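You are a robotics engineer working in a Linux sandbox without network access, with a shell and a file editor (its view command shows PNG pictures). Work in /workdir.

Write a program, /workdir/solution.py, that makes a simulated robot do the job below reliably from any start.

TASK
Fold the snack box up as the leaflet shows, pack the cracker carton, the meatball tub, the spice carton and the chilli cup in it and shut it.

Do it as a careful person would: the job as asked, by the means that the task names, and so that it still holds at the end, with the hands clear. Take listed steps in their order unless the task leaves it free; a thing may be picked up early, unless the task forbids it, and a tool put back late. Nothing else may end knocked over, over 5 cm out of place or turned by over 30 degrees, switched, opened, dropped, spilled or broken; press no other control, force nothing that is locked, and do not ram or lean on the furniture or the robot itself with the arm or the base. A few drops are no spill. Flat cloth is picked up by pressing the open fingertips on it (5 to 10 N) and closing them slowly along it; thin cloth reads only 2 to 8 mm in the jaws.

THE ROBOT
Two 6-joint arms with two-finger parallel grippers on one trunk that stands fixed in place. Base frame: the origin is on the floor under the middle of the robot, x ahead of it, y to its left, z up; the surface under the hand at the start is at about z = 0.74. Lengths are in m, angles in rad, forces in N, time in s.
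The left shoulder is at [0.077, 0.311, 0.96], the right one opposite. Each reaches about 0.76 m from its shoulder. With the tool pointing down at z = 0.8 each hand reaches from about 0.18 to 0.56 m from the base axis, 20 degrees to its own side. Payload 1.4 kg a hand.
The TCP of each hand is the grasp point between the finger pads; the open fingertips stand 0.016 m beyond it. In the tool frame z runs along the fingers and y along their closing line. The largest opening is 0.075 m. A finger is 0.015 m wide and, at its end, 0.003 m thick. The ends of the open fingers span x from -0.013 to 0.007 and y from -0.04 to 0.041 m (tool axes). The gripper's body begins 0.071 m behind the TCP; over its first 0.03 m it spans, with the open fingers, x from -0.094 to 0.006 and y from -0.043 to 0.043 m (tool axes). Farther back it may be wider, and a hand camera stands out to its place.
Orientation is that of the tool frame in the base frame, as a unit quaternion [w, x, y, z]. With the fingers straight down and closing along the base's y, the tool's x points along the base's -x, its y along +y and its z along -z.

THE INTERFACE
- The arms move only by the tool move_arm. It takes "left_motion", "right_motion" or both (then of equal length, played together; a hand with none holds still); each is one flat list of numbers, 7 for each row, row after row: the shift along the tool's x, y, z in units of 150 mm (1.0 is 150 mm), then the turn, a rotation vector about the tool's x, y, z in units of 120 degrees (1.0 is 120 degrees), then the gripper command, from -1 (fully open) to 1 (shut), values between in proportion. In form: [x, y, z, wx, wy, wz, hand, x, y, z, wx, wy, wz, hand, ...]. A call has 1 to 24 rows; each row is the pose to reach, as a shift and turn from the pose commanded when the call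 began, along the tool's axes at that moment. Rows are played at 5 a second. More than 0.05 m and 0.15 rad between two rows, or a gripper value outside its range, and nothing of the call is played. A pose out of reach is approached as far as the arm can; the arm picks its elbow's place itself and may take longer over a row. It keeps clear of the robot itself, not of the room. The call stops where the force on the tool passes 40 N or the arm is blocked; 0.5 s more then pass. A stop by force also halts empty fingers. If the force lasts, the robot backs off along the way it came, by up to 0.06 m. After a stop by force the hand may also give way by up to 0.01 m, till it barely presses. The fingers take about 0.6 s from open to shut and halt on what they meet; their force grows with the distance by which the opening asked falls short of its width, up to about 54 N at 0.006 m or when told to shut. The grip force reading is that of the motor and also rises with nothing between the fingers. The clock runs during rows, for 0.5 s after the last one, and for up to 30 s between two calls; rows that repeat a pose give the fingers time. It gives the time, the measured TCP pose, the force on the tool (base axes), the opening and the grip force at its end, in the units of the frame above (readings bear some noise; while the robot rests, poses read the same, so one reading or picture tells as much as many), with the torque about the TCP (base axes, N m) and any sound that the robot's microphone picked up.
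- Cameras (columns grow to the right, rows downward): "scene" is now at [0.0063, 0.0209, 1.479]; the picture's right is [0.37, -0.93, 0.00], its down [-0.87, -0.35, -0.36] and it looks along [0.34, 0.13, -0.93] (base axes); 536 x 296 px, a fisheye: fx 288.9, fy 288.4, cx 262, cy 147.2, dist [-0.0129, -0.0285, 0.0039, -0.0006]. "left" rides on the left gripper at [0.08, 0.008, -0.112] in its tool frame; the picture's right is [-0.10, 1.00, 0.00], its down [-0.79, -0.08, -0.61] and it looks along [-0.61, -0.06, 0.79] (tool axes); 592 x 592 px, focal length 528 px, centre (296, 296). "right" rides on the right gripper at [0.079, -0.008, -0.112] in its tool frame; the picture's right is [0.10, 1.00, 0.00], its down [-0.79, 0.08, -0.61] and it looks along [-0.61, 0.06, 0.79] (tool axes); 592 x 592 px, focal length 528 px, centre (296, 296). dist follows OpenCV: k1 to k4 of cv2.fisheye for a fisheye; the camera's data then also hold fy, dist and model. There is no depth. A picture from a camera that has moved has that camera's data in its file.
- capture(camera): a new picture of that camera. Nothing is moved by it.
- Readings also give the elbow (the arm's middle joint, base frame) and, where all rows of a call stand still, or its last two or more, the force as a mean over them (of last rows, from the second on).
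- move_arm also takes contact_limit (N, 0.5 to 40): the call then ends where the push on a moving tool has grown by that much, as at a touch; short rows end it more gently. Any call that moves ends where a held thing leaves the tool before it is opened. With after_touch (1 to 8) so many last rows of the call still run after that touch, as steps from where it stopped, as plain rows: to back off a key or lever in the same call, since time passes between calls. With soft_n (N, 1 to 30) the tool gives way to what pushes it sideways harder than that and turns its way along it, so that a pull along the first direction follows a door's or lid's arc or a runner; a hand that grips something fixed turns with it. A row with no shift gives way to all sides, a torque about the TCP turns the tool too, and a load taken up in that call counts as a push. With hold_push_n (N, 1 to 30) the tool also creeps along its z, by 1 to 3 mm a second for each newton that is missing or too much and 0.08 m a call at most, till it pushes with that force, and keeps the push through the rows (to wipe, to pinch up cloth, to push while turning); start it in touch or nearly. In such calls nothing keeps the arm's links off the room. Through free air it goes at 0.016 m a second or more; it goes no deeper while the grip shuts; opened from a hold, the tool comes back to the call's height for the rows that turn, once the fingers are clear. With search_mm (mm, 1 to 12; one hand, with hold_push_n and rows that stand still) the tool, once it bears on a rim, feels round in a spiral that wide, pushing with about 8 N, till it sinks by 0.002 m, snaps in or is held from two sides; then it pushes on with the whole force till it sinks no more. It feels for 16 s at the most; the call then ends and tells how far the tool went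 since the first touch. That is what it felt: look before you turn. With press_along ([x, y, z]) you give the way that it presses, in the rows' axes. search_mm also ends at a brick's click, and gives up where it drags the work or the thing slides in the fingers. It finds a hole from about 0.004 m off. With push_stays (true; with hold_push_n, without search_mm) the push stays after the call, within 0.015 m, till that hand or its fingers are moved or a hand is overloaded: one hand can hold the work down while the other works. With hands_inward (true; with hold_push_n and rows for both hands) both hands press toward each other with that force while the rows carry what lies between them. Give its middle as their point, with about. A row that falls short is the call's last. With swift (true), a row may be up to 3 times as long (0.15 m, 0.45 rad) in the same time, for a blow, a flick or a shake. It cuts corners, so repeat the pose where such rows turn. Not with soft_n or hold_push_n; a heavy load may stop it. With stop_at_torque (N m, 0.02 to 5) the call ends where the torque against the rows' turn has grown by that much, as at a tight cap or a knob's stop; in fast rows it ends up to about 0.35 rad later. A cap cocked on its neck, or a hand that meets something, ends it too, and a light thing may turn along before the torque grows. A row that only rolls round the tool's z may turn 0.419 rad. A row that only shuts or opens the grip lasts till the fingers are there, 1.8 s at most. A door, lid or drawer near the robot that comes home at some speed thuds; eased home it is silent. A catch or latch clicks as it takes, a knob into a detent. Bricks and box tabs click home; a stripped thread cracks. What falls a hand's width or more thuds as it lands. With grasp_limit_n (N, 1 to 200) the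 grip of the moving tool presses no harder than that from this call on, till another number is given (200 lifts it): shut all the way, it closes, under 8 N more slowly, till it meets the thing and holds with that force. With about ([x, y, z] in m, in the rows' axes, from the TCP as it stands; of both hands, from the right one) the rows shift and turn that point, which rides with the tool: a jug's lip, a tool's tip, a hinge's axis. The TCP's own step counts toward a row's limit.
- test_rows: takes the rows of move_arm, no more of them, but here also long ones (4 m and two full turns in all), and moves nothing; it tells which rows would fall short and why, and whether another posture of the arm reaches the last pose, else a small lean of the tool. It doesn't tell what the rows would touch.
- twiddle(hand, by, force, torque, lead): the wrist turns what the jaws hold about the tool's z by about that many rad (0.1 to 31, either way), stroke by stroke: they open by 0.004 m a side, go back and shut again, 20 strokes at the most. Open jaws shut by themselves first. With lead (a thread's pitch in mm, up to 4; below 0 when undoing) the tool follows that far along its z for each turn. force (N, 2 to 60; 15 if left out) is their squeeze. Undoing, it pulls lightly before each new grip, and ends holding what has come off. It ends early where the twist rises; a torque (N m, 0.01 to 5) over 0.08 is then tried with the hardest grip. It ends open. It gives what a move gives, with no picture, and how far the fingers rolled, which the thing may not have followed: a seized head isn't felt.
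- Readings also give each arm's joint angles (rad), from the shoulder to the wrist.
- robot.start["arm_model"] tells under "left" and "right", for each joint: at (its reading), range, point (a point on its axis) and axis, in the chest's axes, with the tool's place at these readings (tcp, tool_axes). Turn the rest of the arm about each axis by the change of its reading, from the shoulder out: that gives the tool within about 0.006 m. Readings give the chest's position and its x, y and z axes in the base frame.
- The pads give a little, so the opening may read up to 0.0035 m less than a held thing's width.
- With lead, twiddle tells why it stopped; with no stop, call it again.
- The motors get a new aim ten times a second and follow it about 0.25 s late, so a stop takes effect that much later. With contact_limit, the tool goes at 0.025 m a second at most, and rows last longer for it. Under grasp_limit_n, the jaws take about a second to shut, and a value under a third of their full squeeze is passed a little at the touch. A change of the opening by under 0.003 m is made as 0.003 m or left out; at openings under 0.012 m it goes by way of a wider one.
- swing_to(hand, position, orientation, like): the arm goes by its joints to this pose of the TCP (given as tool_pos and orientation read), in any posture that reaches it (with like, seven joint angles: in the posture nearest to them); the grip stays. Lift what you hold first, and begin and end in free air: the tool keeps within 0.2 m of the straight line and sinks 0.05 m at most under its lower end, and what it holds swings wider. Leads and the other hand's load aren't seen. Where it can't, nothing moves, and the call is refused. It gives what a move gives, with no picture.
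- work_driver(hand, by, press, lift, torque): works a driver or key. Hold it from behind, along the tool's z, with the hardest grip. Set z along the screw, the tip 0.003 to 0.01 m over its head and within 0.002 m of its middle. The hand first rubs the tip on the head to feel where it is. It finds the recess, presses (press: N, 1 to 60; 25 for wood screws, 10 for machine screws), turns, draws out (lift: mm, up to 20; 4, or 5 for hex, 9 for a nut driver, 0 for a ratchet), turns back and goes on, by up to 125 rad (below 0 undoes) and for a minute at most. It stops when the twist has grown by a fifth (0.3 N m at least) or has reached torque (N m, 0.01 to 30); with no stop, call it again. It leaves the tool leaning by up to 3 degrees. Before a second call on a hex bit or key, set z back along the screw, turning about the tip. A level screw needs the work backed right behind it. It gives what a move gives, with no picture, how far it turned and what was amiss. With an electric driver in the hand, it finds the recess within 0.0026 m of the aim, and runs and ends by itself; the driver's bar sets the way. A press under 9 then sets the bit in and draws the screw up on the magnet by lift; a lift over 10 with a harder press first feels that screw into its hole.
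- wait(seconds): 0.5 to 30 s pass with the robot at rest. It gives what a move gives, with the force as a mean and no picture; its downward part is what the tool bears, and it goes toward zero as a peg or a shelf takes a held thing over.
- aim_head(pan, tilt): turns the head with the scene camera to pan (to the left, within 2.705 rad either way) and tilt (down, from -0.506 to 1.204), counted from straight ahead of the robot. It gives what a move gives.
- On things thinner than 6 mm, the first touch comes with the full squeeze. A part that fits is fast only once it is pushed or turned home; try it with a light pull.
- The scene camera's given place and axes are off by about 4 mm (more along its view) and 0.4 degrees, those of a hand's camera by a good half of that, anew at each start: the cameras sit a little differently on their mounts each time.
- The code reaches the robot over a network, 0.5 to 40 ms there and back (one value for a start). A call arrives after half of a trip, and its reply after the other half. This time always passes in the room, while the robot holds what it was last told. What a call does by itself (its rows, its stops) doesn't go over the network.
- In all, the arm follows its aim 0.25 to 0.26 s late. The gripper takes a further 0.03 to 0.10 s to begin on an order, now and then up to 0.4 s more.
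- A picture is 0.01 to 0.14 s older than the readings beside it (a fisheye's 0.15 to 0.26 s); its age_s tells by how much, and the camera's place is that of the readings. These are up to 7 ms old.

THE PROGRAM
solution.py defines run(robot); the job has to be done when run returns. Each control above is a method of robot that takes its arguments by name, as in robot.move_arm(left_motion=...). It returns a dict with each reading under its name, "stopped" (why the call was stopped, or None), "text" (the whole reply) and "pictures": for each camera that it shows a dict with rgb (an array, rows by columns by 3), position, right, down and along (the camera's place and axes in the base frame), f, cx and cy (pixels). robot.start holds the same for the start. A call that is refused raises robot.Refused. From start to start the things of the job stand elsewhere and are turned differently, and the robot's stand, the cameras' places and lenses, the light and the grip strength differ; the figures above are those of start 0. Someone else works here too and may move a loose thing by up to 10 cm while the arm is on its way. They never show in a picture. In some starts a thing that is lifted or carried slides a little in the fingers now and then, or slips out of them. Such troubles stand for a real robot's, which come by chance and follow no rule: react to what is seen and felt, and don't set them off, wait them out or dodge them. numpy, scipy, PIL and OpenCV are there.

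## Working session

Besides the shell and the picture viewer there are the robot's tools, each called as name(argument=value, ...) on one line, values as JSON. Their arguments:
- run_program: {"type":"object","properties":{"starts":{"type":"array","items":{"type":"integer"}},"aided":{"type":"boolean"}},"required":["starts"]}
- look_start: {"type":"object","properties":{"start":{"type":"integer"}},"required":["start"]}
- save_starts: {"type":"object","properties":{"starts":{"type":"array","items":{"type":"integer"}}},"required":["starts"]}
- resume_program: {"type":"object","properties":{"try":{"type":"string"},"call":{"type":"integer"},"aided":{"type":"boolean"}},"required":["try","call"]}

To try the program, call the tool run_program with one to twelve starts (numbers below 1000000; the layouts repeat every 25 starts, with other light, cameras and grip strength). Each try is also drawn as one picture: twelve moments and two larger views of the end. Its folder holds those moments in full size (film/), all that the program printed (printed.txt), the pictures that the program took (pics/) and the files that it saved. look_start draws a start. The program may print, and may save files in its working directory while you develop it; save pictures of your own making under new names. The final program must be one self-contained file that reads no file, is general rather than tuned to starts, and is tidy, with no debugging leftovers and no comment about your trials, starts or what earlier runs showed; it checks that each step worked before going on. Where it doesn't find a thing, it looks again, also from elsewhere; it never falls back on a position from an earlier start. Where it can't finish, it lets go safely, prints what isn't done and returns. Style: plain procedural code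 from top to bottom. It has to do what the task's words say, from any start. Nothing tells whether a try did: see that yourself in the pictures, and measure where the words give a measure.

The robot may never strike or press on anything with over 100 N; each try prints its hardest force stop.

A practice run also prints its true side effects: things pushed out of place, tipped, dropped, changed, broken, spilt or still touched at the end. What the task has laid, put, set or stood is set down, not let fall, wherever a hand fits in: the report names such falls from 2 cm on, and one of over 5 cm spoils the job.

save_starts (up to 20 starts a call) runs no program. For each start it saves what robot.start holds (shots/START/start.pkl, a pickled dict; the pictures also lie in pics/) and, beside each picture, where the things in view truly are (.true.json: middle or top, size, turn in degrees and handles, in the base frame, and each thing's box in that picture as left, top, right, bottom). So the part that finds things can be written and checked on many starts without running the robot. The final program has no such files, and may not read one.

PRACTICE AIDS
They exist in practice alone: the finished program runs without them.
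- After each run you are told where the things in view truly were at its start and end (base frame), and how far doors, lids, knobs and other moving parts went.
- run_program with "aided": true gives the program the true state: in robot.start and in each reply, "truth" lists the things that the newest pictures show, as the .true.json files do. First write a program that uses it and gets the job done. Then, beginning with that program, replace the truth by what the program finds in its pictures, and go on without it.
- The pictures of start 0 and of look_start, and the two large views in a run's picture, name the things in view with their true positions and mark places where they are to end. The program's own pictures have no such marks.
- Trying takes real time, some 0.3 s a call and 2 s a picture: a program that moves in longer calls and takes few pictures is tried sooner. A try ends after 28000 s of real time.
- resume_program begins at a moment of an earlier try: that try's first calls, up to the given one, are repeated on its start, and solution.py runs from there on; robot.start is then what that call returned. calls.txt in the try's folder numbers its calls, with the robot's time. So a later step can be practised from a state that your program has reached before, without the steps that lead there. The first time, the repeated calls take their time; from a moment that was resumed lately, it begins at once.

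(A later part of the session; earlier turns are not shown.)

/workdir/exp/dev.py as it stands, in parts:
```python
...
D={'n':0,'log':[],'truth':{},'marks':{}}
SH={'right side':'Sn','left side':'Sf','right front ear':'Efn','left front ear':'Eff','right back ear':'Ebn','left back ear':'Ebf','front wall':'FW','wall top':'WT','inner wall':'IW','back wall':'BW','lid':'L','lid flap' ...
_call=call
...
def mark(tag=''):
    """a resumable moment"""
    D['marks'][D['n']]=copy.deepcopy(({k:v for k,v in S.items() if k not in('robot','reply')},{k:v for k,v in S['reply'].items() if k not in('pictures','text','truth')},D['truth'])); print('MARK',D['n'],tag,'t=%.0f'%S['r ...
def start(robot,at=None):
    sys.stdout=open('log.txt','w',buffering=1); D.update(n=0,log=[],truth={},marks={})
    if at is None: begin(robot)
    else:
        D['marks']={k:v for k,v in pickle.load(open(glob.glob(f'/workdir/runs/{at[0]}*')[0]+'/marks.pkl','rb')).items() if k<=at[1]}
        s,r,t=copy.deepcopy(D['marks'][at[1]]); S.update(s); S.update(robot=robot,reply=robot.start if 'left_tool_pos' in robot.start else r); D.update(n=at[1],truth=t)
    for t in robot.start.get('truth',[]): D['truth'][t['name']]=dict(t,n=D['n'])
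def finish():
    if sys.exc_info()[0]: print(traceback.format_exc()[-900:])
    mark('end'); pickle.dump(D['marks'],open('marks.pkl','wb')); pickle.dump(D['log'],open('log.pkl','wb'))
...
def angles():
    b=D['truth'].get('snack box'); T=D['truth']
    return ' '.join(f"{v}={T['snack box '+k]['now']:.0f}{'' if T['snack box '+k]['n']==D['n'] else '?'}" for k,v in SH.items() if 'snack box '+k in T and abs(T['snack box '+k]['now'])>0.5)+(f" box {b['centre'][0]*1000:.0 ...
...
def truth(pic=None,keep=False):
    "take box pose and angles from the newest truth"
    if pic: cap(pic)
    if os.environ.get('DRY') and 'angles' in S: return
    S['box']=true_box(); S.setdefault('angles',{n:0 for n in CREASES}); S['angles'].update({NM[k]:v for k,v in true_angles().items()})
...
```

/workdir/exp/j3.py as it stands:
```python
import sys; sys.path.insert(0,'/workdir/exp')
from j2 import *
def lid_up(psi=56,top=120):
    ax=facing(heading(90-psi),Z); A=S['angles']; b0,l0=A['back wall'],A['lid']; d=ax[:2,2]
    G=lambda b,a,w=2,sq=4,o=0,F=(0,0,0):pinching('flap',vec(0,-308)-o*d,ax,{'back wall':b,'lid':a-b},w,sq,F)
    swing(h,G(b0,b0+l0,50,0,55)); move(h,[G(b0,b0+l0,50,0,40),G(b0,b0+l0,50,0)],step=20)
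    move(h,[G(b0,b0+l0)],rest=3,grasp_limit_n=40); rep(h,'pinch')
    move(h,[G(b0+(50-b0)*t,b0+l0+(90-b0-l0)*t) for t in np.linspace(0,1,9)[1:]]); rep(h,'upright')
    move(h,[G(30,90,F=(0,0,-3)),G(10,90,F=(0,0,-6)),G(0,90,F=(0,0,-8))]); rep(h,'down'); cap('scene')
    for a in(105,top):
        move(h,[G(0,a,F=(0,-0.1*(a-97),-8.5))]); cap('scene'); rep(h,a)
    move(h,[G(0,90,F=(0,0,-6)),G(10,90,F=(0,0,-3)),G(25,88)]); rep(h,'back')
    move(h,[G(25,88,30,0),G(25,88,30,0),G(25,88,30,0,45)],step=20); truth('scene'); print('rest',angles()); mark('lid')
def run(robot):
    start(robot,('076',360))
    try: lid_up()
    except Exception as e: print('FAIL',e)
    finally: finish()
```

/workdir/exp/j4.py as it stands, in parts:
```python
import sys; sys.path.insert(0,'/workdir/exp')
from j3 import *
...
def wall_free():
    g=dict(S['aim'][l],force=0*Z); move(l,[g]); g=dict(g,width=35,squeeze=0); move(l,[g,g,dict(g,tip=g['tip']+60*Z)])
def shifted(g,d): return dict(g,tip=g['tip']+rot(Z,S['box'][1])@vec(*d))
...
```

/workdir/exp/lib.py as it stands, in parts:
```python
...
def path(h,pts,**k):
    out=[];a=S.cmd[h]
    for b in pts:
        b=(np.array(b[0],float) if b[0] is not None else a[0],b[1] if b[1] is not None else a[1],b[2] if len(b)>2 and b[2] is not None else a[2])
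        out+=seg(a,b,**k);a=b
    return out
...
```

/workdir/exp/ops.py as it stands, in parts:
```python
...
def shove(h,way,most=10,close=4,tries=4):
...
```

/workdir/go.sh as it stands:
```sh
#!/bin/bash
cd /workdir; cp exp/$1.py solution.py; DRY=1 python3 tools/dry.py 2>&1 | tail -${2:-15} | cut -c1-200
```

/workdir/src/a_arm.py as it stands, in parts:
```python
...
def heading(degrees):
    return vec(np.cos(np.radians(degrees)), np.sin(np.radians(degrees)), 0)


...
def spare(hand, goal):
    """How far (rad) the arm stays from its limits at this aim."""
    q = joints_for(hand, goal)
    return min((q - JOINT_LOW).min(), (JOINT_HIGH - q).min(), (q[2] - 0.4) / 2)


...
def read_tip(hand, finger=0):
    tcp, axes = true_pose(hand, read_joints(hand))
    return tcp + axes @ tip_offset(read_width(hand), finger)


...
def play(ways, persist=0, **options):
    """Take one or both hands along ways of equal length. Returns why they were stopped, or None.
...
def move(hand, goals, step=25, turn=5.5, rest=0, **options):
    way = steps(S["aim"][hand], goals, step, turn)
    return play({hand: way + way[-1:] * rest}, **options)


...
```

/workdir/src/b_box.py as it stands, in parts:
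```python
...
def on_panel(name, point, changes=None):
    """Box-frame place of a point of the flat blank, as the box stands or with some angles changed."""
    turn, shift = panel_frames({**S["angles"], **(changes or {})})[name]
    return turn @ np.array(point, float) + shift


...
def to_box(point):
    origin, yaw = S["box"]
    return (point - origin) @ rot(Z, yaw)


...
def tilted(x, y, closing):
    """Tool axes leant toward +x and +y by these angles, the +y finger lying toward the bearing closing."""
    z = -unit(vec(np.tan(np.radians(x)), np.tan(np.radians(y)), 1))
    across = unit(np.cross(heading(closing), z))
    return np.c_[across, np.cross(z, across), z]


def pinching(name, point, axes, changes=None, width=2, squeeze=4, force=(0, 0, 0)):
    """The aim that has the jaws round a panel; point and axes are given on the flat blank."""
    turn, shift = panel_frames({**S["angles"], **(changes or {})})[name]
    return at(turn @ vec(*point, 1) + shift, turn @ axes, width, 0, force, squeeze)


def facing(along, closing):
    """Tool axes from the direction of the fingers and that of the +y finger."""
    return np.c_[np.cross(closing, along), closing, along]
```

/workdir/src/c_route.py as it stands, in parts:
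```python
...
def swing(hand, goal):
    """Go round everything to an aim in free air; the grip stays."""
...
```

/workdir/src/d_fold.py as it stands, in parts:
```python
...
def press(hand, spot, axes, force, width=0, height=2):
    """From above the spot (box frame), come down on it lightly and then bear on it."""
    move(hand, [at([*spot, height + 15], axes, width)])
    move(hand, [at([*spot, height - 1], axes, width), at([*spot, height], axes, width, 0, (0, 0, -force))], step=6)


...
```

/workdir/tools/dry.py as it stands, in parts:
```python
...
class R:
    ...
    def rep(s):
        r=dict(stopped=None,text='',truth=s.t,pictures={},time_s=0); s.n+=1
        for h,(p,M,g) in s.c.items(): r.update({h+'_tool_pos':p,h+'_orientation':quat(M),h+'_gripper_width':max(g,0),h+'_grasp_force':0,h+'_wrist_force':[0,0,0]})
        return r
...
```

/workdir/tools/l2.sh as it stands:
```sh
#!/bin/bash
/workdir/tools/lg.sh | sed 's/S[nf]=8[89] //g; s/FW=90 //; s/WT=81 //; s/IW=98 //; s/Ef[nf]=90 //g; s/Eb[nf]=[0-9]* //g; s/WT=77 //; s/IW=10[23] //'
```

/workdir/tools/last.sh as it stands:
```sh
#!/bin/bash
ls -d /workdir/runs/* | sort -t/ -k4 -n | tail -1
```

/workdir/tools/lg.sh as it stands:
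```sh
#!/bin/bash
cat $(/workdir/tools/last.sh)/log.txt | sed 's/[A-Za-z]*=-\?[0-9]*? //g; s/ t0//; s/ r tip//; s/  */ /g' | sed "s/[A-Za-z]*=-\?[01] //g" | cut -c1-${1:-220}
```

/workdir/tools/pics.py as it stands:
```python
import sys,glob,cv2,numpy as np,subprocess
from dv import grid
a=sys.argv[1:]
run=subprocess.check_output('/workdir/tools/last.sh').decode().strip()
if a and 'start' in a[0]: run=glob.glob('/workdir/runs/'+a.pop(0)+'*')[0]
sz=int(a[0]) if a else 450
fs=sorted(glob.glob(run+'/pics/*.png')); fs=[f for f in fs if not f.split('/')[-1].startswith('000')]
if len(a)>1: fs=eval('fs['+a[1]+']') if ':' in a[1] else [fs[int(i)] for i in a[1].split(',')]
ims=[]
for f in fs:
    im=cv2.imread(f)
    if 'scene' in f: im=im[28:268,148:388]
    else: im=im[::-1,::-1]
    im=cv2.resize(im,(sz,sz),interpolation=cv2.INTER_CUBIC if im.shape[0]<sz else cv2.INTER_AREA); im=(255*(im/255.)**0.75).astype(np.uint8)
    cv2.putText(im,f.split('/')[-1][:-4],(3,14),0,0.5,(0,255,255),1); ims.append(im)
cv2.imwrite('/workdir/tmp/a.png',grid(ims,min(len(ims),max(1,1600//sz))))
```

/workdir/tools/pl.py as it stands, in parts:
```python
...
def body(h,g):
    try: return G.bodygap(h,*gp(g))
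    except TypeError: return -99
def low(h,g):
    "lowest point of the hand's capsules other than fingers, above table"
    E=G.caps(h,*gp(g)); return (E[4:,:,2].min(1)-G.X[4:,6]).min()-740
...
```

```bash
cd /workdir; tools/l2.sh; cd tools; python3 pics.py 320 -5:
```

```text
415 hold l tip [ 1.6 78.5 24.3] F [-0.1 0.4 -6.8] w 9.0 25.6 | BW=27 L=43 Wf=99 box 409 -189 1 y-6
419 pinch [-114.7 -165.4 135.2] F [ 0.3 0.2 -0.9] w 2.2 44.2 | BW=27 L=43 LF=10 box 409 -189 1 y-6
 >> 420 right hand out of reach, approached as far as the arm can: row 2 (row 2: the arm would meet the robot's body; short by 0.009 m and 0.157 rad)
423 38 [-114.3 -163.1 136.6] F [-0. -0. 0.] w 2.2 44.6 | BW=28 L=42 LF=10 Wn=6 box 409 -189 1 y-6
 >> 424 right hand out of reach, approached as far as the arm can: row 1 (row 1: the arm would meet the robot's body; short by 0.004 m and 0.105 rad)
427 77 [-114.3 -162.8 136.6] F [ 0.2 0.1 -0.3] w 2.2 44.1 | BW=28 L=42 LF=10 Wn=7 box 409 -189 1 y-6
 >> 428 right hand out of reach, approached as far as the arm can: row 1 (row 1: the arm would meet the robot's body; short by 0.009 m and 0.122 rad)
431 115 [-114.2 -162.9 136.6] F [-0.2 -0.1 0.2] w 2.2 44.6 | BW=28 L=42 LF=10 Wn=6 box 409 -189 1 y-6
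433 back [-101.6 -145. 142.7] F [ 0.2 0.8 -0.8] w 2.2 43.9 | BW=27 L=43 LF=4 Wn=57 box 409 -190 1 y-6
rest BW=27 L=43 LF=4 Wn=50 Wf=99 box 409 -190 1 y-6
MARK 436 near turned t=626
439 in [ -81.4 -150.7 137.6] F [-0.1 -0.2 0.3] w 74.8 0.1 | BW=28 L=48 LF=5 Wn=50 Wf=99 box 409 -190 1 y-6
441 70.3 [ -71.3 -149.4 139.2] F [ 1.6 -0.1 0.1] w 66.5 0.6 | BW=29 L=48 LF=5 Wn=70 Wf=99 box 412 -190 1 y-4
442 100 [ -63.2 -147.4 139.7] F [ 1.7 -0.4 0.9] w 52.4 1.0 | BW=29 L=48 LF=5 Wn=84 Wf=99 box 420 -188 1 y-1
443 125 [ -66.1 -146.5 138. ] F [ 2.9 0.2 -1.3] w 37.6 0.1 | BW=25 L=50 LF=5 Wn=96 Wf=99 box 420 -188 0 y-1
444 150 [ -58.4 -152.5 132.8] F [ 2.3 -0.1 0.5] w 24.9 6.4 | BW=20 L=54 LF=5 Wn=115 Wf=99 box 422 -188 0 y0
 >> 445 stopped in row 4 (right hand): the held thing left the tool; the commanded pose is now the measured one
449 174 [ -52.8 -164.3 129.8] F [2.2 1. 0.8] w 6.5 6.5 | BW=19 L=53 LF=5 Wn=168 Wf=99 box 423 -186 0 y-1
450 flat [ -52.7 -164.3 129.7] F [1.6 0.9 0.9] w 6.5 5.8 | BW=19 L=53 LF=5 Wn=168 Wf=99 box 423 -186 0 y-1
rest L=42 LF=5 Wn=98 box 422 -186 0 y-2
MARK 454 near flat t=649
MARK 454 end t=649
```

View /workdir/tmp/a.png

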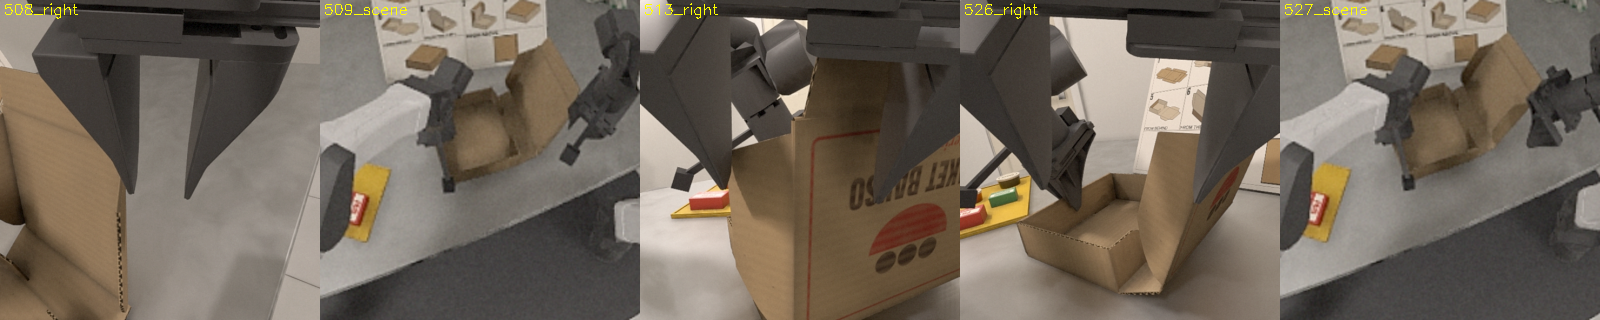

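```bash
cd /workdir
cat > exp/j5.py <<'E'
import sys; sys.path.insert(0,'/workdir/exp')
from j4 import *
def flap_turn(psi=50,top=120):
    ax=facing(heading(90-psi),Z); a0=S['angles']['flap']; d=ax[:2,2]; L0=S['angles']['lid']
    G=lambda a,w=2,sq=4,o=0:pinching('flap',vec(0,-308)-o*d,ax,{'flap':a,'lid':L0-0.12*(a-first)*(o==0 and w==2)*0},w,sq); first=a0
    move(h,[dict(S['aim'][h],width=40,squeeze=0)]); swing(h,G(a0,40,0,45)); move(h,[G(a0,40,0)]); move(h,[G(a0)],rest=3,grasp_limit_n=45); rep(h,'pinch')
    for a in np.linspace(a0,top,4)[1:]:
        if move(h,[G(b) for b in np.linspace(a0,a,6)[1:]],turn=8): raise Exception('stop')
        rep(h,'%.0f'%a); a0=a
    back=0.6*top-12
    move(h,[G(b) for b in np.linspace(a0,back,8)[1:]],turn=8); rep(h,'back')
    move(h,[G(back,25,0),G(back,25,0),G(back,25,0,45)]); S['angles']['flap']=back; truth('scene'); print('rest',angles())
def on_lid(b,e,lam,w,F=0,r=55,off=0,x=-10,Fy=0):
    ch={'back wall':b,'lid':180-b-e}; p=on_panel('lid',(x,-130.6-r,-off),ch); n=on_panel('lid',(x,-130.6-r,1-off),ch)-p
    return at(p,rot(X,lam)@tilted(-15,0,90),w,1,F*n+Fy*Y)
def lid_down():
    b0=S['angles']['back wall']; e0=180-b0-S['angles']['lid']
    move(h,[dict(S['aim'][h],width=20,squeeze=0)]); swing(h,on_lid(b0,e0,62,20,off=25))
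    R=tilted(-10,50,90); move(l,[dict(S['aim'][l],width=0)],rest=2); swing(l,at([10,77,80],R,0)); press(l,(10,77),R,16,height=53); rep(l,'hold'); mark('ready')
    for P in ([(b0,e0,62,20,0.5),(35,100,60,30,1.5),(48,80,55,50,2)],[(60,66,50,70,3),(72,55,45,75,4)],[(80,42,42,75,4),(83,32,40,75,5)],[(85,25,38,75,5)]):
        shove(h,[on_lid(*p) for p in P],most=10,close=2); cap('left')
    truth('scene'); mark('lid down')
def run(robot):
    start(robot,('081',454)); S['leaflet']=600
    try:
        flap_turn(); mark('flap'); wall_free(); lid_down()
    except Exception as e: print('FAIL',e); raise
    finally: finish()
E
./go.sh j5 22
```

```text
  route right 2 room 40 27 0.0s
call 461 ['run:26', 'flap_turn:8'] row 3 right unreachable [ 0.4 -0.3  0.9] q=[ 0.4  0.7  2.7 -1.8  2.7 -1.4] .. row 4 right unreachable [ 0.4 -0.3  0.9] q=[ 0.4  0.9  2.7 -2.1  2.7 -1.7]
call 462 ['run:26', 'flap_turn:11'] row 0 right unreachable [ 0.4 -0.3  0.9] q=[ 0.4  0.7  2.7 -1.9  2.7 -1.5] .. row 1 right unreachable [ 0.4 -0.3  0.9] q=[ 0.4  0.6  2.7 -1.7  2.7 -1.4]
  route right 4 room 25 26 0.2s
```

```bash
cd /workdir; cat > tmp/p9.py <<'E'
import sys; sys.path.insert(0,'/workdir/tools')
from pl import *
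A=S['angles']; A.update({'far side':89,'near side':89,'front wall':90,'back wall':26})
def ok(g,h='right'): 
    s=spare(h,g)
    return s if s<0.03 else min(s,body(h,g)/100,low(h,g)/100)
sym=lambda v:'#' if v>0.15 else '+' if v>0.05 else '.'
for bw,lid in((25,43),(12,33),(25,62),(12,52)):
 for bx,by,yaw in((422,-186,-2),(440,-190,15),(390,-190,15),(440,-190,-15)):
  S['box']=(vec(bx,by,740),yaw); print(bw,lid,bx,by,yaw,*[f'{psi}:'+''.join(sym(ok(pinching('flap',(0,-308),facing(heading(90-psi),Z),{'back wall':bw,'lid':lid,'flap':a}))) for a in range(0,131,10)) for psi in(20,35,50,65,80)])
E
python3 tmp/p9.py
```

```text
25 43 422 -186 -2 20:###########... 35:###########+.. 50:###########... 65:##########.... 80:#++++++.......
25 43 440 -190 15 20:############.. 35:###########... 50:###########... 65:##########.... 80:########+.....
25 43 390 -190 15 20:############.. 35:###########... 50:##########+... 65:########++.... 80:######++......
25 43 440 -190 -15 20:#########+.... 35:##########+... 50:###########... 65:##########+... 80:......++......
12 33 422 -186 -2 20:#############+ 35:#############. 50:############.. 65:##########+... 80:+####++.......
12 33 440 -190 15 20:..+########### 35:#############. 50:############+. 65:###########... 80:#########+....
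12 33 390 -190 15 20:.+###########+ 35:#############. 50:############.. 65:##########+... 80:########+.....
12 33 440 -190 -15 20:#############. 35:#############+ 50:#############. 65:#######++++... 80:..............
25 62 422 -186 -2 20:########...... 35:#########..... 50:#########+.... 65:########+..... 80:+++++++.......
25 62 440 -190 15 20:#########+.... 35:##########.... 50:#########..... 65:########...... 80:######+.......
25 62 390 -190 15 20:#########..... 35:#########+.... 50:#########..... 65:######++...... 80:##+++.........
25 62 440 -190 -15 20:######+....... 35:########+..... 50:########+..... 65:#########..... 80:+++####.......
12 52 422 -186 -2 20:###########+.. 35:############.. 50:###########... 65:##########.... 80:##++++........
12 52 440 -190 15 20:############.. 35:###########+.. 50:###########... 65:##########.... 80:########......
12 52 390 -190 15 20:############.. 35:###########... 50:##########+... 65:########++.... 80:######++......
12 52 440 -190 -15 20:##########+... 35:###########+.. 50:############.. 65:##########+... 80:..............
```

```bash
cd /workdir; python3 - <<'E'
s=open('exp/j5.py').read()
s=s.replace("psi=50,top=120","psi=30,top=118").replace("{'flap':a,'lid':L0-0.12*(a-first)*(o==0 and w==2)*0}","{'flap':a,'lid':L0-10*max(0,a-60)/58,'back wall':B0-13*max(0,a-60)/58}").replace("first=a0","B0=S['angles']['back wall']")
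open('exp/j5.py','w').write(s)
E
./go.sh j5 22
```

```text
  route right 2 room 40 32 0.0s
call 461 ['run:26', 'flap_turn:8', 'move:288'] true gap 4
call 461 ['run:26', 'flap_turn:8'] row 4 arms 2
call 462 ['run:26', 'flap_turn:11', 'move:288'] true gap 7
  route right 4 room 32 26 0.2s
```

```bash
cd /workdir; python3 - <<'E'
s=open('exp/j5.py').read()
line=[l for l in s.split('\n') if 'R=tilted(-10,50,90)' in l][0]
s=s.replace(line+'\n','')
s=s.replace("flap_turn(); mark('flap'); wall_free(); lid_down()","wall_free(); truth('scene')\n    "+line+"\n        flap_turn(); mark('flap'); lid_down()").replace("psi=30,top","psi=36,top")
open('exp/j5.py','w').write(s)
E
./go.sh j5 22
```

```text
  route right 2 room 40 31 0.0s
  route right 4 room 31 26 0.2s
```

resume_program(try="081_start4", call=454, aided=true)

```text
start 4: the program ran to its end; ended at 693 s after 33 calls; force stops 0; side effects: snack box roll is still touched; snack box lid is still touched; picture: runs/082_start4/film.png
truly, at the start (base frame, m): snack box middle [0.392, -0.187, 0.741], turned -180.0 degrees; cracker carton middle [0.344, 0.103, 0.761], turned 144.0 degrees; snack box inside top [0.392, -0.189, 0.743], turned -180.0 degrees; meatball tub middle [0.513, 0.233, 0.762], turned 144.0 degrees; spice carton middle [0.437, 0.128, 0.76], turned 144.0 degrees; chilli cup middle [0.414, 0.225, 0.761], turned 144.0 degrees; snack box right front ear middle [0.275, -0.08, 0.741], turned to -0.0 degrees (shut 90.0, open 0.0); snack box right side middle [0.275, -0.187, 0.741], turned to 0.0 degrees (shut 90.0, open 0.0); goods board middle [0.426, 0.173, 0.746], turned 144.0 degrees; snack box front wall middle [0.391, -0.081, 0.741], turned to -0.0 degrees (shut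 90.0, open 0.0); snack box wall top middle [0.391, -0.053, 0.741], turned to -0.0 degrees (shut 90.0, open 0.0); snack box inner wall middle [0.391, -0.025, 0.741], turned to -0.0 degrees (shut 90.0, open 0.0); snack box right back ear middle [0.276, -0.293, 0.741], turned to 0.0 degrees (shut 90.0, open 0.0); snack box back wall middle [0.392, -0.293, 0.741], turned to -0.0 degrees (shut 90.0, open 0.0); snack box left front ear middle [0.507, -0.079, 0.741], turned to -0.0 degrees (shut 90.0, open 0.0); snack box left side middle [0.508, -0.186, 0.741], turned to 0.0 degrees (shut 90.0, open 0.0)
truly, at the end (base frame, m): snack box middle [0.416, -0.184, 0.741], turned 176.0 degrees; cracker carton middle [0.344, 0.103, 0.761], turned 144.0 degrees; meatball tub middle [0.513, 0.233, 0.762], turned 144.0 degrees; spice carton middle [0.437, 0.128, 0.76], turned 144.0 degrees; chilli cup middle [0.414, 0.225, 0.761], turned 144.0 degrees; snack box wall top middle [0.422, -0.106, 0.791], turned to 76.9 degrees (shut 90.0, open 0.0); snack box lid flap middle [0.421, -0.115, 0.825], turned to 57.8 degrees (shut 90.0, open 0.0); snack box back wall middle [0.41, -0.271, 0.766], turned to 77.5 degrees (shut 90.0, open 0.0); snack box front wall middle [0.422, -0.102, 0.766], turned to 89.6 degrees (shut 90.0, open 0.0); snack box inner wall middle [0.421, -0.109, 0.768], turned to 102.0 degrees (shut 90.0, open 0.0); snack box lid middle [0.415, -0.203, 0.814], turned to 84.1 degrees (shut 90.0, open 0.0); snack box right lid wing middle [0.333, -0.189, 0.797], turned to 102.6 degrees (shut 90.0, open 0.0); snack box left back ear middle [0.499, -0.241, 0.766], turned to 167.6 degrees (shut 90.0, open 0.0); snack box left lid wing middle [0.497, -0.2, 0.797], turned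 to 107.7 degrees (shut 90.0, open 0.0); snack box right side middle [0.325, -0.177, 0.766], turned to 89.2 degrees (shut 90.0, open 0.0); snack box left side middle [0.508, -0.19, 0.766], turned to 88.5 degrees (shut 90.0, open 0.0)
truly, parts that move: snack box right front ear turns from 90 (shut) to 0 (open) degrees: -0 at the start, -0 to -0 on the way, -0 at the end; snack box right side turns from 90 (shut) to 0 (open) degrees: 0 at the start, 0 to 89.2 on the way, 89.2 at the end; snack box front wall turns from 90 (shut) to 0 (open) degrees: -0 at the start, -0 to 89.9 on the way, 89.6 at the end; snack box wall top turns from 90 (shut) to 0 (open) degrees: -0 at the start, -0 to 77.2 on the way, 76.9 at the end; snack box inner wall turns from 90 (shut) to 0 (open) degrees: -0 at the start, -0 to 103.1 on the way, 102 at the end; snack box right back ear turns from 90 (shut) to 0 (open) degrees: 0 at the start, 0 to 170.8 on the way, 170.8 at the end; snack box back wall turns from 90 (shut) to 0 (open) degrees: -0 at the start, -0 to 77.5 on the way, 77.5 at the end; snack box left front ear turns from 90 (shut) to 0 (open) degrees: -0 at the start, -0 to -0 on the way, -0 at the end
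```

```bash
cd /workdir; tools/l2.sh; cd tools; python3 pics.py 320 -5:
```

```text
461 hold l tip [ 5.9 79.7 49.2] F [ 0.2 -0.5 -13.5] w 0.0 31.5 | BW=21 L=42 LF=5 Wn=98 Wf=99 box 418 -188 1 y-3
MARK 461 ready t=659
 route right 2 room 32 31 0.0s
465 pinch [ -2. -203.5 177.4] F [-0.1 -0.2 0.5] w 2.1 52.1 | BW=22 L=41 LF=5 Wn=98 Wf=99 box 418 -188 1 y-3
466 43 [ -2.4 -186.7 177.9] F [ 0.9 -0.9 -0.6] w 2.1 51.6 | BW=20 L=46 LF=39 Wn=98 Wf=99 box 418 -188 0 y-3
467 80 [ -0.9 -198.1 156.1] F [-0.3 0.2 0.8] w 2.1 52.4 | BW=14 L=44 LF=78 Wn=98 Wf=99 box 418 -188 0 y-3
468 118 [ -0. -224.4 116.3] F [ 0.3 -0.2 0.5] w 2.1 52.0 | BW=5 L=36 LF=116 Wn=98 Wf=99 box 418 -188 0 y-3
469 back [ -2.3 -183.8 174.7] F [0.1 0.3 0. ] w 2.1 51.8 | BW=17 L=47 LF=58 Wn=98 Wf=99 box 418 -188 2 y-3 t1
rest L=42 LF=58 Wn=98 Wf=99 box 418 -188 1 y-3 t1
MARK 471 flap t=674
 route right 4 room 44 20 0.1s
477 need 0.9 miss 1.9 [ -8.4 -107.6 92.1] F [-0.7 0.9 -0.2] w 49.9 0.0 | BW=20 L=86 Wn=98 Wf=99 box 418 -187 8 y-3 t5
480 need 3.3 miss 1.6 [ -9.7 -66. 96. ] F [-0.2 2.5 -2.2] w 74.8 0.1 | BW=63 L=66 LF=58 Wn=100 Wf=101 box 417 -186 4 y-3 t3
483 need 2.9 miss -2.6 [-11.8 -42.1 76.2] F [-0.4 1. -1.3] w 74.8 0.1 | BW=76 L=76 LF=58 Wn=103 Wf=108 box 416 -184 0 y-4
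485 need 4.1 miss -4.3 [-11.8 -37.7 68.6] F [-1. 0.7 -1.7] w 75.0 0.2 | BW=78 L=84 LF=58 Wn=103 Wf=108 box 416 -184 0 y-4
MARK 487 lid down t=693
MARK 487 end t=693
```

View /workdir/tmp/a.png

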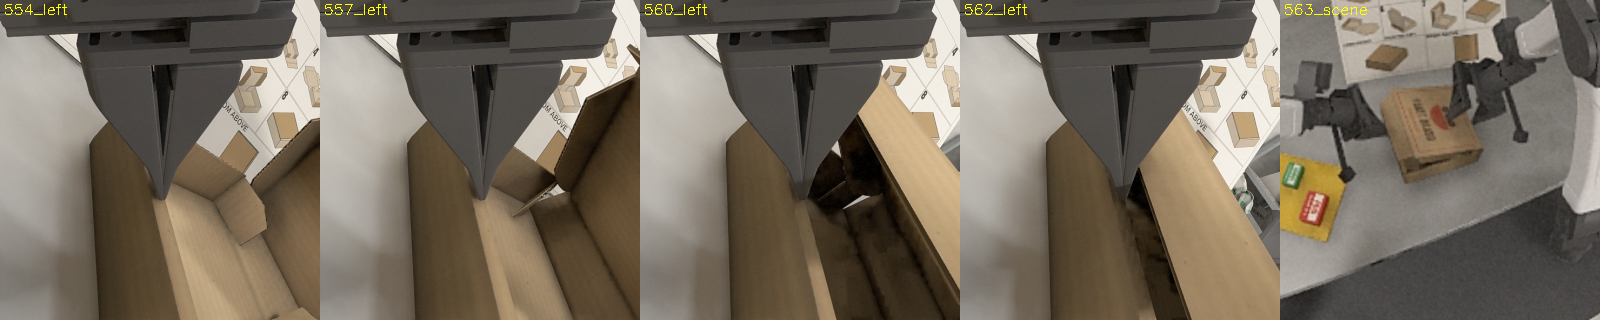

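```bash
cd /workdir
cat > exp/j6.py <<'E'
import sys; sys.path.insert(0,'/workdir/exp')
from j5 import *
def on_bw(b,lam,w,F=0,r=43,off=2,x=-10,Fz=0):
    ch={'back wall':b}; p=on_panel('back wall',(x,-81.5-r,-off),ch)
    return at(p,rot(X,lam)@tilted(-15,0,90),w,-1,(0,F,Fz))
def rear(): return to_box(read_tip(h,-1))
def duo(g,share=0.45):
    L=dict(S['aim'][l],force=-16*Z-share*g['force']*[1,1,0]); return play({h:[g],l:[L]})
def bw_push():
    b0=S['angles']['back wall']
    move(h,[dict(S['aim'][h],width=8,squeeze=0)]); g=on_bw(b0,56,8,off=1); swing(h,shifted(g,(0,-30,10))); move(h,[shifted(g,(0,-15,0))],step=10)
    F=0.5
    for b in(b0+8,40,50,60,70,78,84,90):
        for _ in range(4):
            g=on_bw(b,56+min(10,(b-b0)/4),8,F,Fz=-0.25*F); duo(g); miss=to_box(g['tip'])[1]-rear()[1]
            F=np.clip(F+0.2*miss,0,10)
            if miss<2: break
        rep(h,'%.0f F %.1f miss %.1f'%(b,F,miss),-1)
        if b in(50,70,90): cap('left')
    mark('bw up'); F=min(F,8)
    for lam,w in((60,20),(55,35),(48,50),(42,60),(36,62)):
        duo(on_bw(90,lam,w,F,r=38,Fz=-3)); rep(h,lam,-1)
    cap('left'); truth('scene'); mark('lid down')
def run(robot):
    start(robot,('082',471)); S['leaflet']=600
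    try: bw_push()
    except Exception as e: print('FAIL',e); raise
    finally: finish()
E
./go.sh j6 22; sed -i "s/s\/Eb\[nf\]=\[0-9\]\* \/\/g; /s\/Eb[nf]=\\\\(8[0-9]\\\\|9[01]\\\\) \/\/g; /" tools/l2.sh; cat tools/l2.sh
```

```text
  route right 4 room 43 -4 0.1s
#!/bin/bash
/workdir/tools/lg.sh | sed 's/S[nf]=8[89] //g; s/FW=90 //; s/WT=81 //; s/IW=98 //; s/Ef[nf]=90 //g; s/Eb[nf]=\(8[0-9]\|9[01]\) //g; s/WT=77 //; s/IW=10[23] //'
```

```bash
cd /workdir; ls; ls exp src tools; cat exp/j6.py; cat exp/dev.py; cat go.sh
```

```text
exp
go.sh
pics
runs
shots
solution.py
src
start0
tmp
tools
exp:
__pycache__
dev.py
e1.py
e10.py
e11.py
e12.py
e2.py
e3.py
e4.py
e5.py
e6.py
e7.py
e8.py
e9.py
f1.py
f2.py
f3.py
g1.py
g2.py
g3.py
g4.py
g5.py
g6.py
g7.py
g8.py
h1.py
h2.py
h3.py
h4.py
h5.py
h6.py
h7.py
h8.py
h9.py
i1.py
i2.py
i3.py
i4.py
i5.py
i6.py
i7.py
i8.py
i9.py
j1.py
j2.py
j3.py
j4.py
j5.py
j6.py
lib.py
ops.py

src:
a_arm.py
b_box.py
c_route.py
d_fold.py

tools:
__pycache__
ba.py
bodyfit.py
cal1.py
cal2.py
cal3.py
cal5.py
cal6.py
cal7.py
crop.py
dry.py
dv.py
edgefit.py
fixv.py
flatfit.py
geom.py
guard.py
guardfit.py
hl.py
kin.py
kin0.py
l2.sh
last.sh
lay2.py
layouts.py
lg.sh
mkcal.py
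ov.py
pics.py
pl.py
stiff.py
t.py
tips.py
import sys; sys.path.insert(0,'/workdir/exp')
from j5 import *
def on_bw(b,lam,w,F=0,r=43,off=2,x=-10,Fz=0):
    ch={'back wall':b}; p=on_panel('back wall',(x,-81.5-r,-off),ch)
    return at(p,rot(X,lam)@tilted(-15,0,90),w,-1,(0,F,Fz))
def rear(): return to_box(read_tip(h,-1))
def duo(g,share=0.45):
    L=dict(S['aim'][l],force=-16*Z-share*g['force']*[1,1,0]); return play({h:[g],l:[L]})
def bw_push():
    b0=S['angles']['back wall']
    move(h,[dict(S['aim'][h],width=8,squeeze=0)]); g=on_bw(b0,56,8,off=1); swing(h,shifted(g,(0,-30,10))); move(h,[shifted(g,(0,-15,0))],step=10)
    F=0.5
    for b in(b0+8,40,50,60,70,78,84,90):
        for _ in range(4):
            g=on_bw(b,56+min(10,(b-b0)/4),8,F,Fz=-0.25*F); duo(g); miss=to_box(g['tip'])[1]-rear()[1]
            F=np.clip(F+0.2*miss,0,10)
            if miss<2: break
        rep(h,'%.0f F %.1f miss %.1f'%(b,F,miss),-1)
        if b in(50,70,90): cap('left')
    mark('bw up'); F=min(F,8)
    for lam,w in((60,20),(55,35),(48,50),(42,60),(36,62)):
        duo(on_bw(90,lam,w,F,r=38,Fz=-3)); rep(h,lam,-1)
    cap('left'); truth('scene'); mark('lid down')
def run(robot):
    start(robot,('082',471)); S['leaflet']=600
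    try: bw_push()
    except Exception as e: print('FAIL',e); raise
    finally: finish()
"""dev harness: loads src/*.py into one namespace, logs calls, saves state after every call so a run can be resumed"""
import sys,glob,pickle,copy,traceback,time,os
for _f in sorted(glob.glob('/workdir/src/*.py')): exec(compile(open(_f).read(),_f,'exec'),globals())
np.set_printoptions(precision=1,suppress=True,linewidth=200)
D={'n':0,'log':[],'truth':{},'marks':{}}
SH={'right side':'Sn','left side':'Sf','right front ear':'Efn','left front ear':'Eff','right back ear':'Ebn','left back ear':'Ebf','front wall':'FW','wall top':'WT','inner wall':'IW','back wall':'BW','lid':'L','lid flap':'LF','right lid wing':'Wn','left lid wing':'Wf'}
_call=call
def call(name,**a):
    r=_call(name,**a)
    if name!='test_rows': D['n']+=1
    for t in r.get('truth',[]): D['truth'][t['name']]=dict(t,n=D['n'])
    e={k:v for k,v in r.items() if k not in('pictures','arm_model','truth','text')}; e.update(n=D['n'],name=name,truth=dict(D['truth']),args=a,sent0=dict(S['sent']))
    D['log'].append(e)
    if name in('move_arm','swing_to','wait'):
        for l in r['text'].split('\n'):
            if l and not l.startswith(('left_','right_','chest','head','time_s','left joints','right joints','truth','stops so far')): print('  >>',D['n'],l[:160])
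    return r
def mark(tag=''):
    """a resumable moment"""
    D['marks'][D['n']]=copy.deepcopy(({k:v for k,v in S.items() if k not in('robot','reply')},{k:v for k,v in S['reply'].items() if k not in('pictures','text','truth')},D['truth'])); print('MARK',D['n'],tag,'t=%.0f'%S['reply']['time_s'])
def start(robot,at=None):
    sys.stdout=open('log.txt','w',buffering=1); D.update(n=0,log=[],truth={},marks={})
    if at is None: begin(robot)
    else:
        D['marks']={k:v for k,v in pickle.load(open(glob.glob(f'/workdir/runs/{at[0]}*')[0]+'/marks.pkl','rb')).items() if k<=at[1]}
        s,r,t=copy.deepcopy(D['marks'][at[1]]); S.update(s); S.update(robot=robot,reply=robot.start if 'left_tool_pos' in robot.start else r); D.update(n=at[1],truth=t)
    for t in robot.start.get('truth',[]): D['truth'][t['name']]=dict(t,n=D['n'])
def finish():
    if sys.exc_info()[0]: print(traceback.format_exc()[-900:])
    mark('end'); pickle.dump(D['marks'],open('marks.pkl','wb')); pickle.dump(D['log'],open('log.pkl','wb'))
def true_angles(): return {v:D['truth']['snack box '+k]['now'] for k,v in SH.items() if 'snack box '+k in D['truth']}
def true_box():
    b=D['truth']['snack box']; return vec(b['centre'][0]*1000,b['centre'][1]*1000,740),wrap(b['yaw']-180)
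def angles():
    b=D['truth'].get('snack box'); T=D['truth']
    return ' '.join(f"{v}={T['snack box '+k]['now']:.0f}{'' if T['snack box '+k]['n']==D['n'] else '?'}" for k,v in SH.items() if 'snack box '+k in T and abs(T['snack box '+k]['now'])>0.5)+(f" box {b['centre'][0]*1000:.0f} {b['centre'][1]*1000:.0f} {b['centre'][2]*1000-741:.0f} y{wrap(b['yaw']-180):.0f} t{b['tilt']}" if b else '')
def rep(h,tag='',finger=0):
    o,y=S.get('box',(vec(0,0,740),0)); B=rot(Z,y)
    print(D['n'],tag,h[0],'tip',(read_tip(h,finger)-o)@B,'F',read_push(h,finger)@B,'w %.1f'%read_width(h),S['reply'][h+'_grasp_force'],'|',angles())
_route=route
def route(hand,a,b,w):
    t=time.time(); r=_route(hand,a,b,w); rm=room_around(hand,w)
    if r is None or len(r)>1 or min(rm(a),rm(b))<4: print('  route',hand,r and len(r),'room %.0f %.0f'%(rm(a),rm(b)),'%.1fs'%(time.time()-t),file=sys.stderr if os.environ.get('DRY') else sys.stdout)
    return r
def cap(c): return call('capture',camera=c)
NM={'Sn':'near side','Sf':'far side','Efn':'near front ear','Eff':'far front ear','Ebn':'near back ear','Ebf':'far back ear','FW':'front wall','WT':'wall top','IW':'inner wall','BW':'back wall','L':'lid','LF':'flap','Wn':'near wing','Wf':'far wing'}
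def truth(pic=None,keep=False):
    "take box pose and angles from the newest truth"
    if pic: cap(pic)
    if os.environ.get('DRY') and 'angles' in S: return
    S['box']=true_box(); S.setdefault('angles',{n:0 for n in CREASES}); S['angles'].update({NM[k]:v for k,v in true_angles().items()})
PARK={'left':aim([250,500,980],lean(225,15,-90),75),'right':aim([200,-600,980],lean(115,15,-90),75)}
if os.environ.get('DRY'):
    import guard as _G
    _play=play
    def play(ways,**o):
        gp=lambda g:(tcp_of(g)/1000,g['axes'],g['width']/1000); worst=99
        for i in range(len(next(iter(ways.values())))):
            g={h:ways[h][i] if h in ways else S['aim'][h] for h in HANDS}
            try: worst=min(worst,_G.armgap(gp(g['left']),gp(g['right'])))
            except TypeError: pass
        if worst<20: print('call',D['n']+1,[f'{f.name}:{f.lineno}' for f in traceback.extract_stack()[-4:-1]],'true gap %.0f'%worst,file=sys.stderr)
        return _play(ways,**o)
#!/bin/bash
cd /workdir; cp exp/$1.py solution.py; DRY=1 python3 tools/dry.py 2>&1 | tail -${2:-15} | cut -c1-200
```

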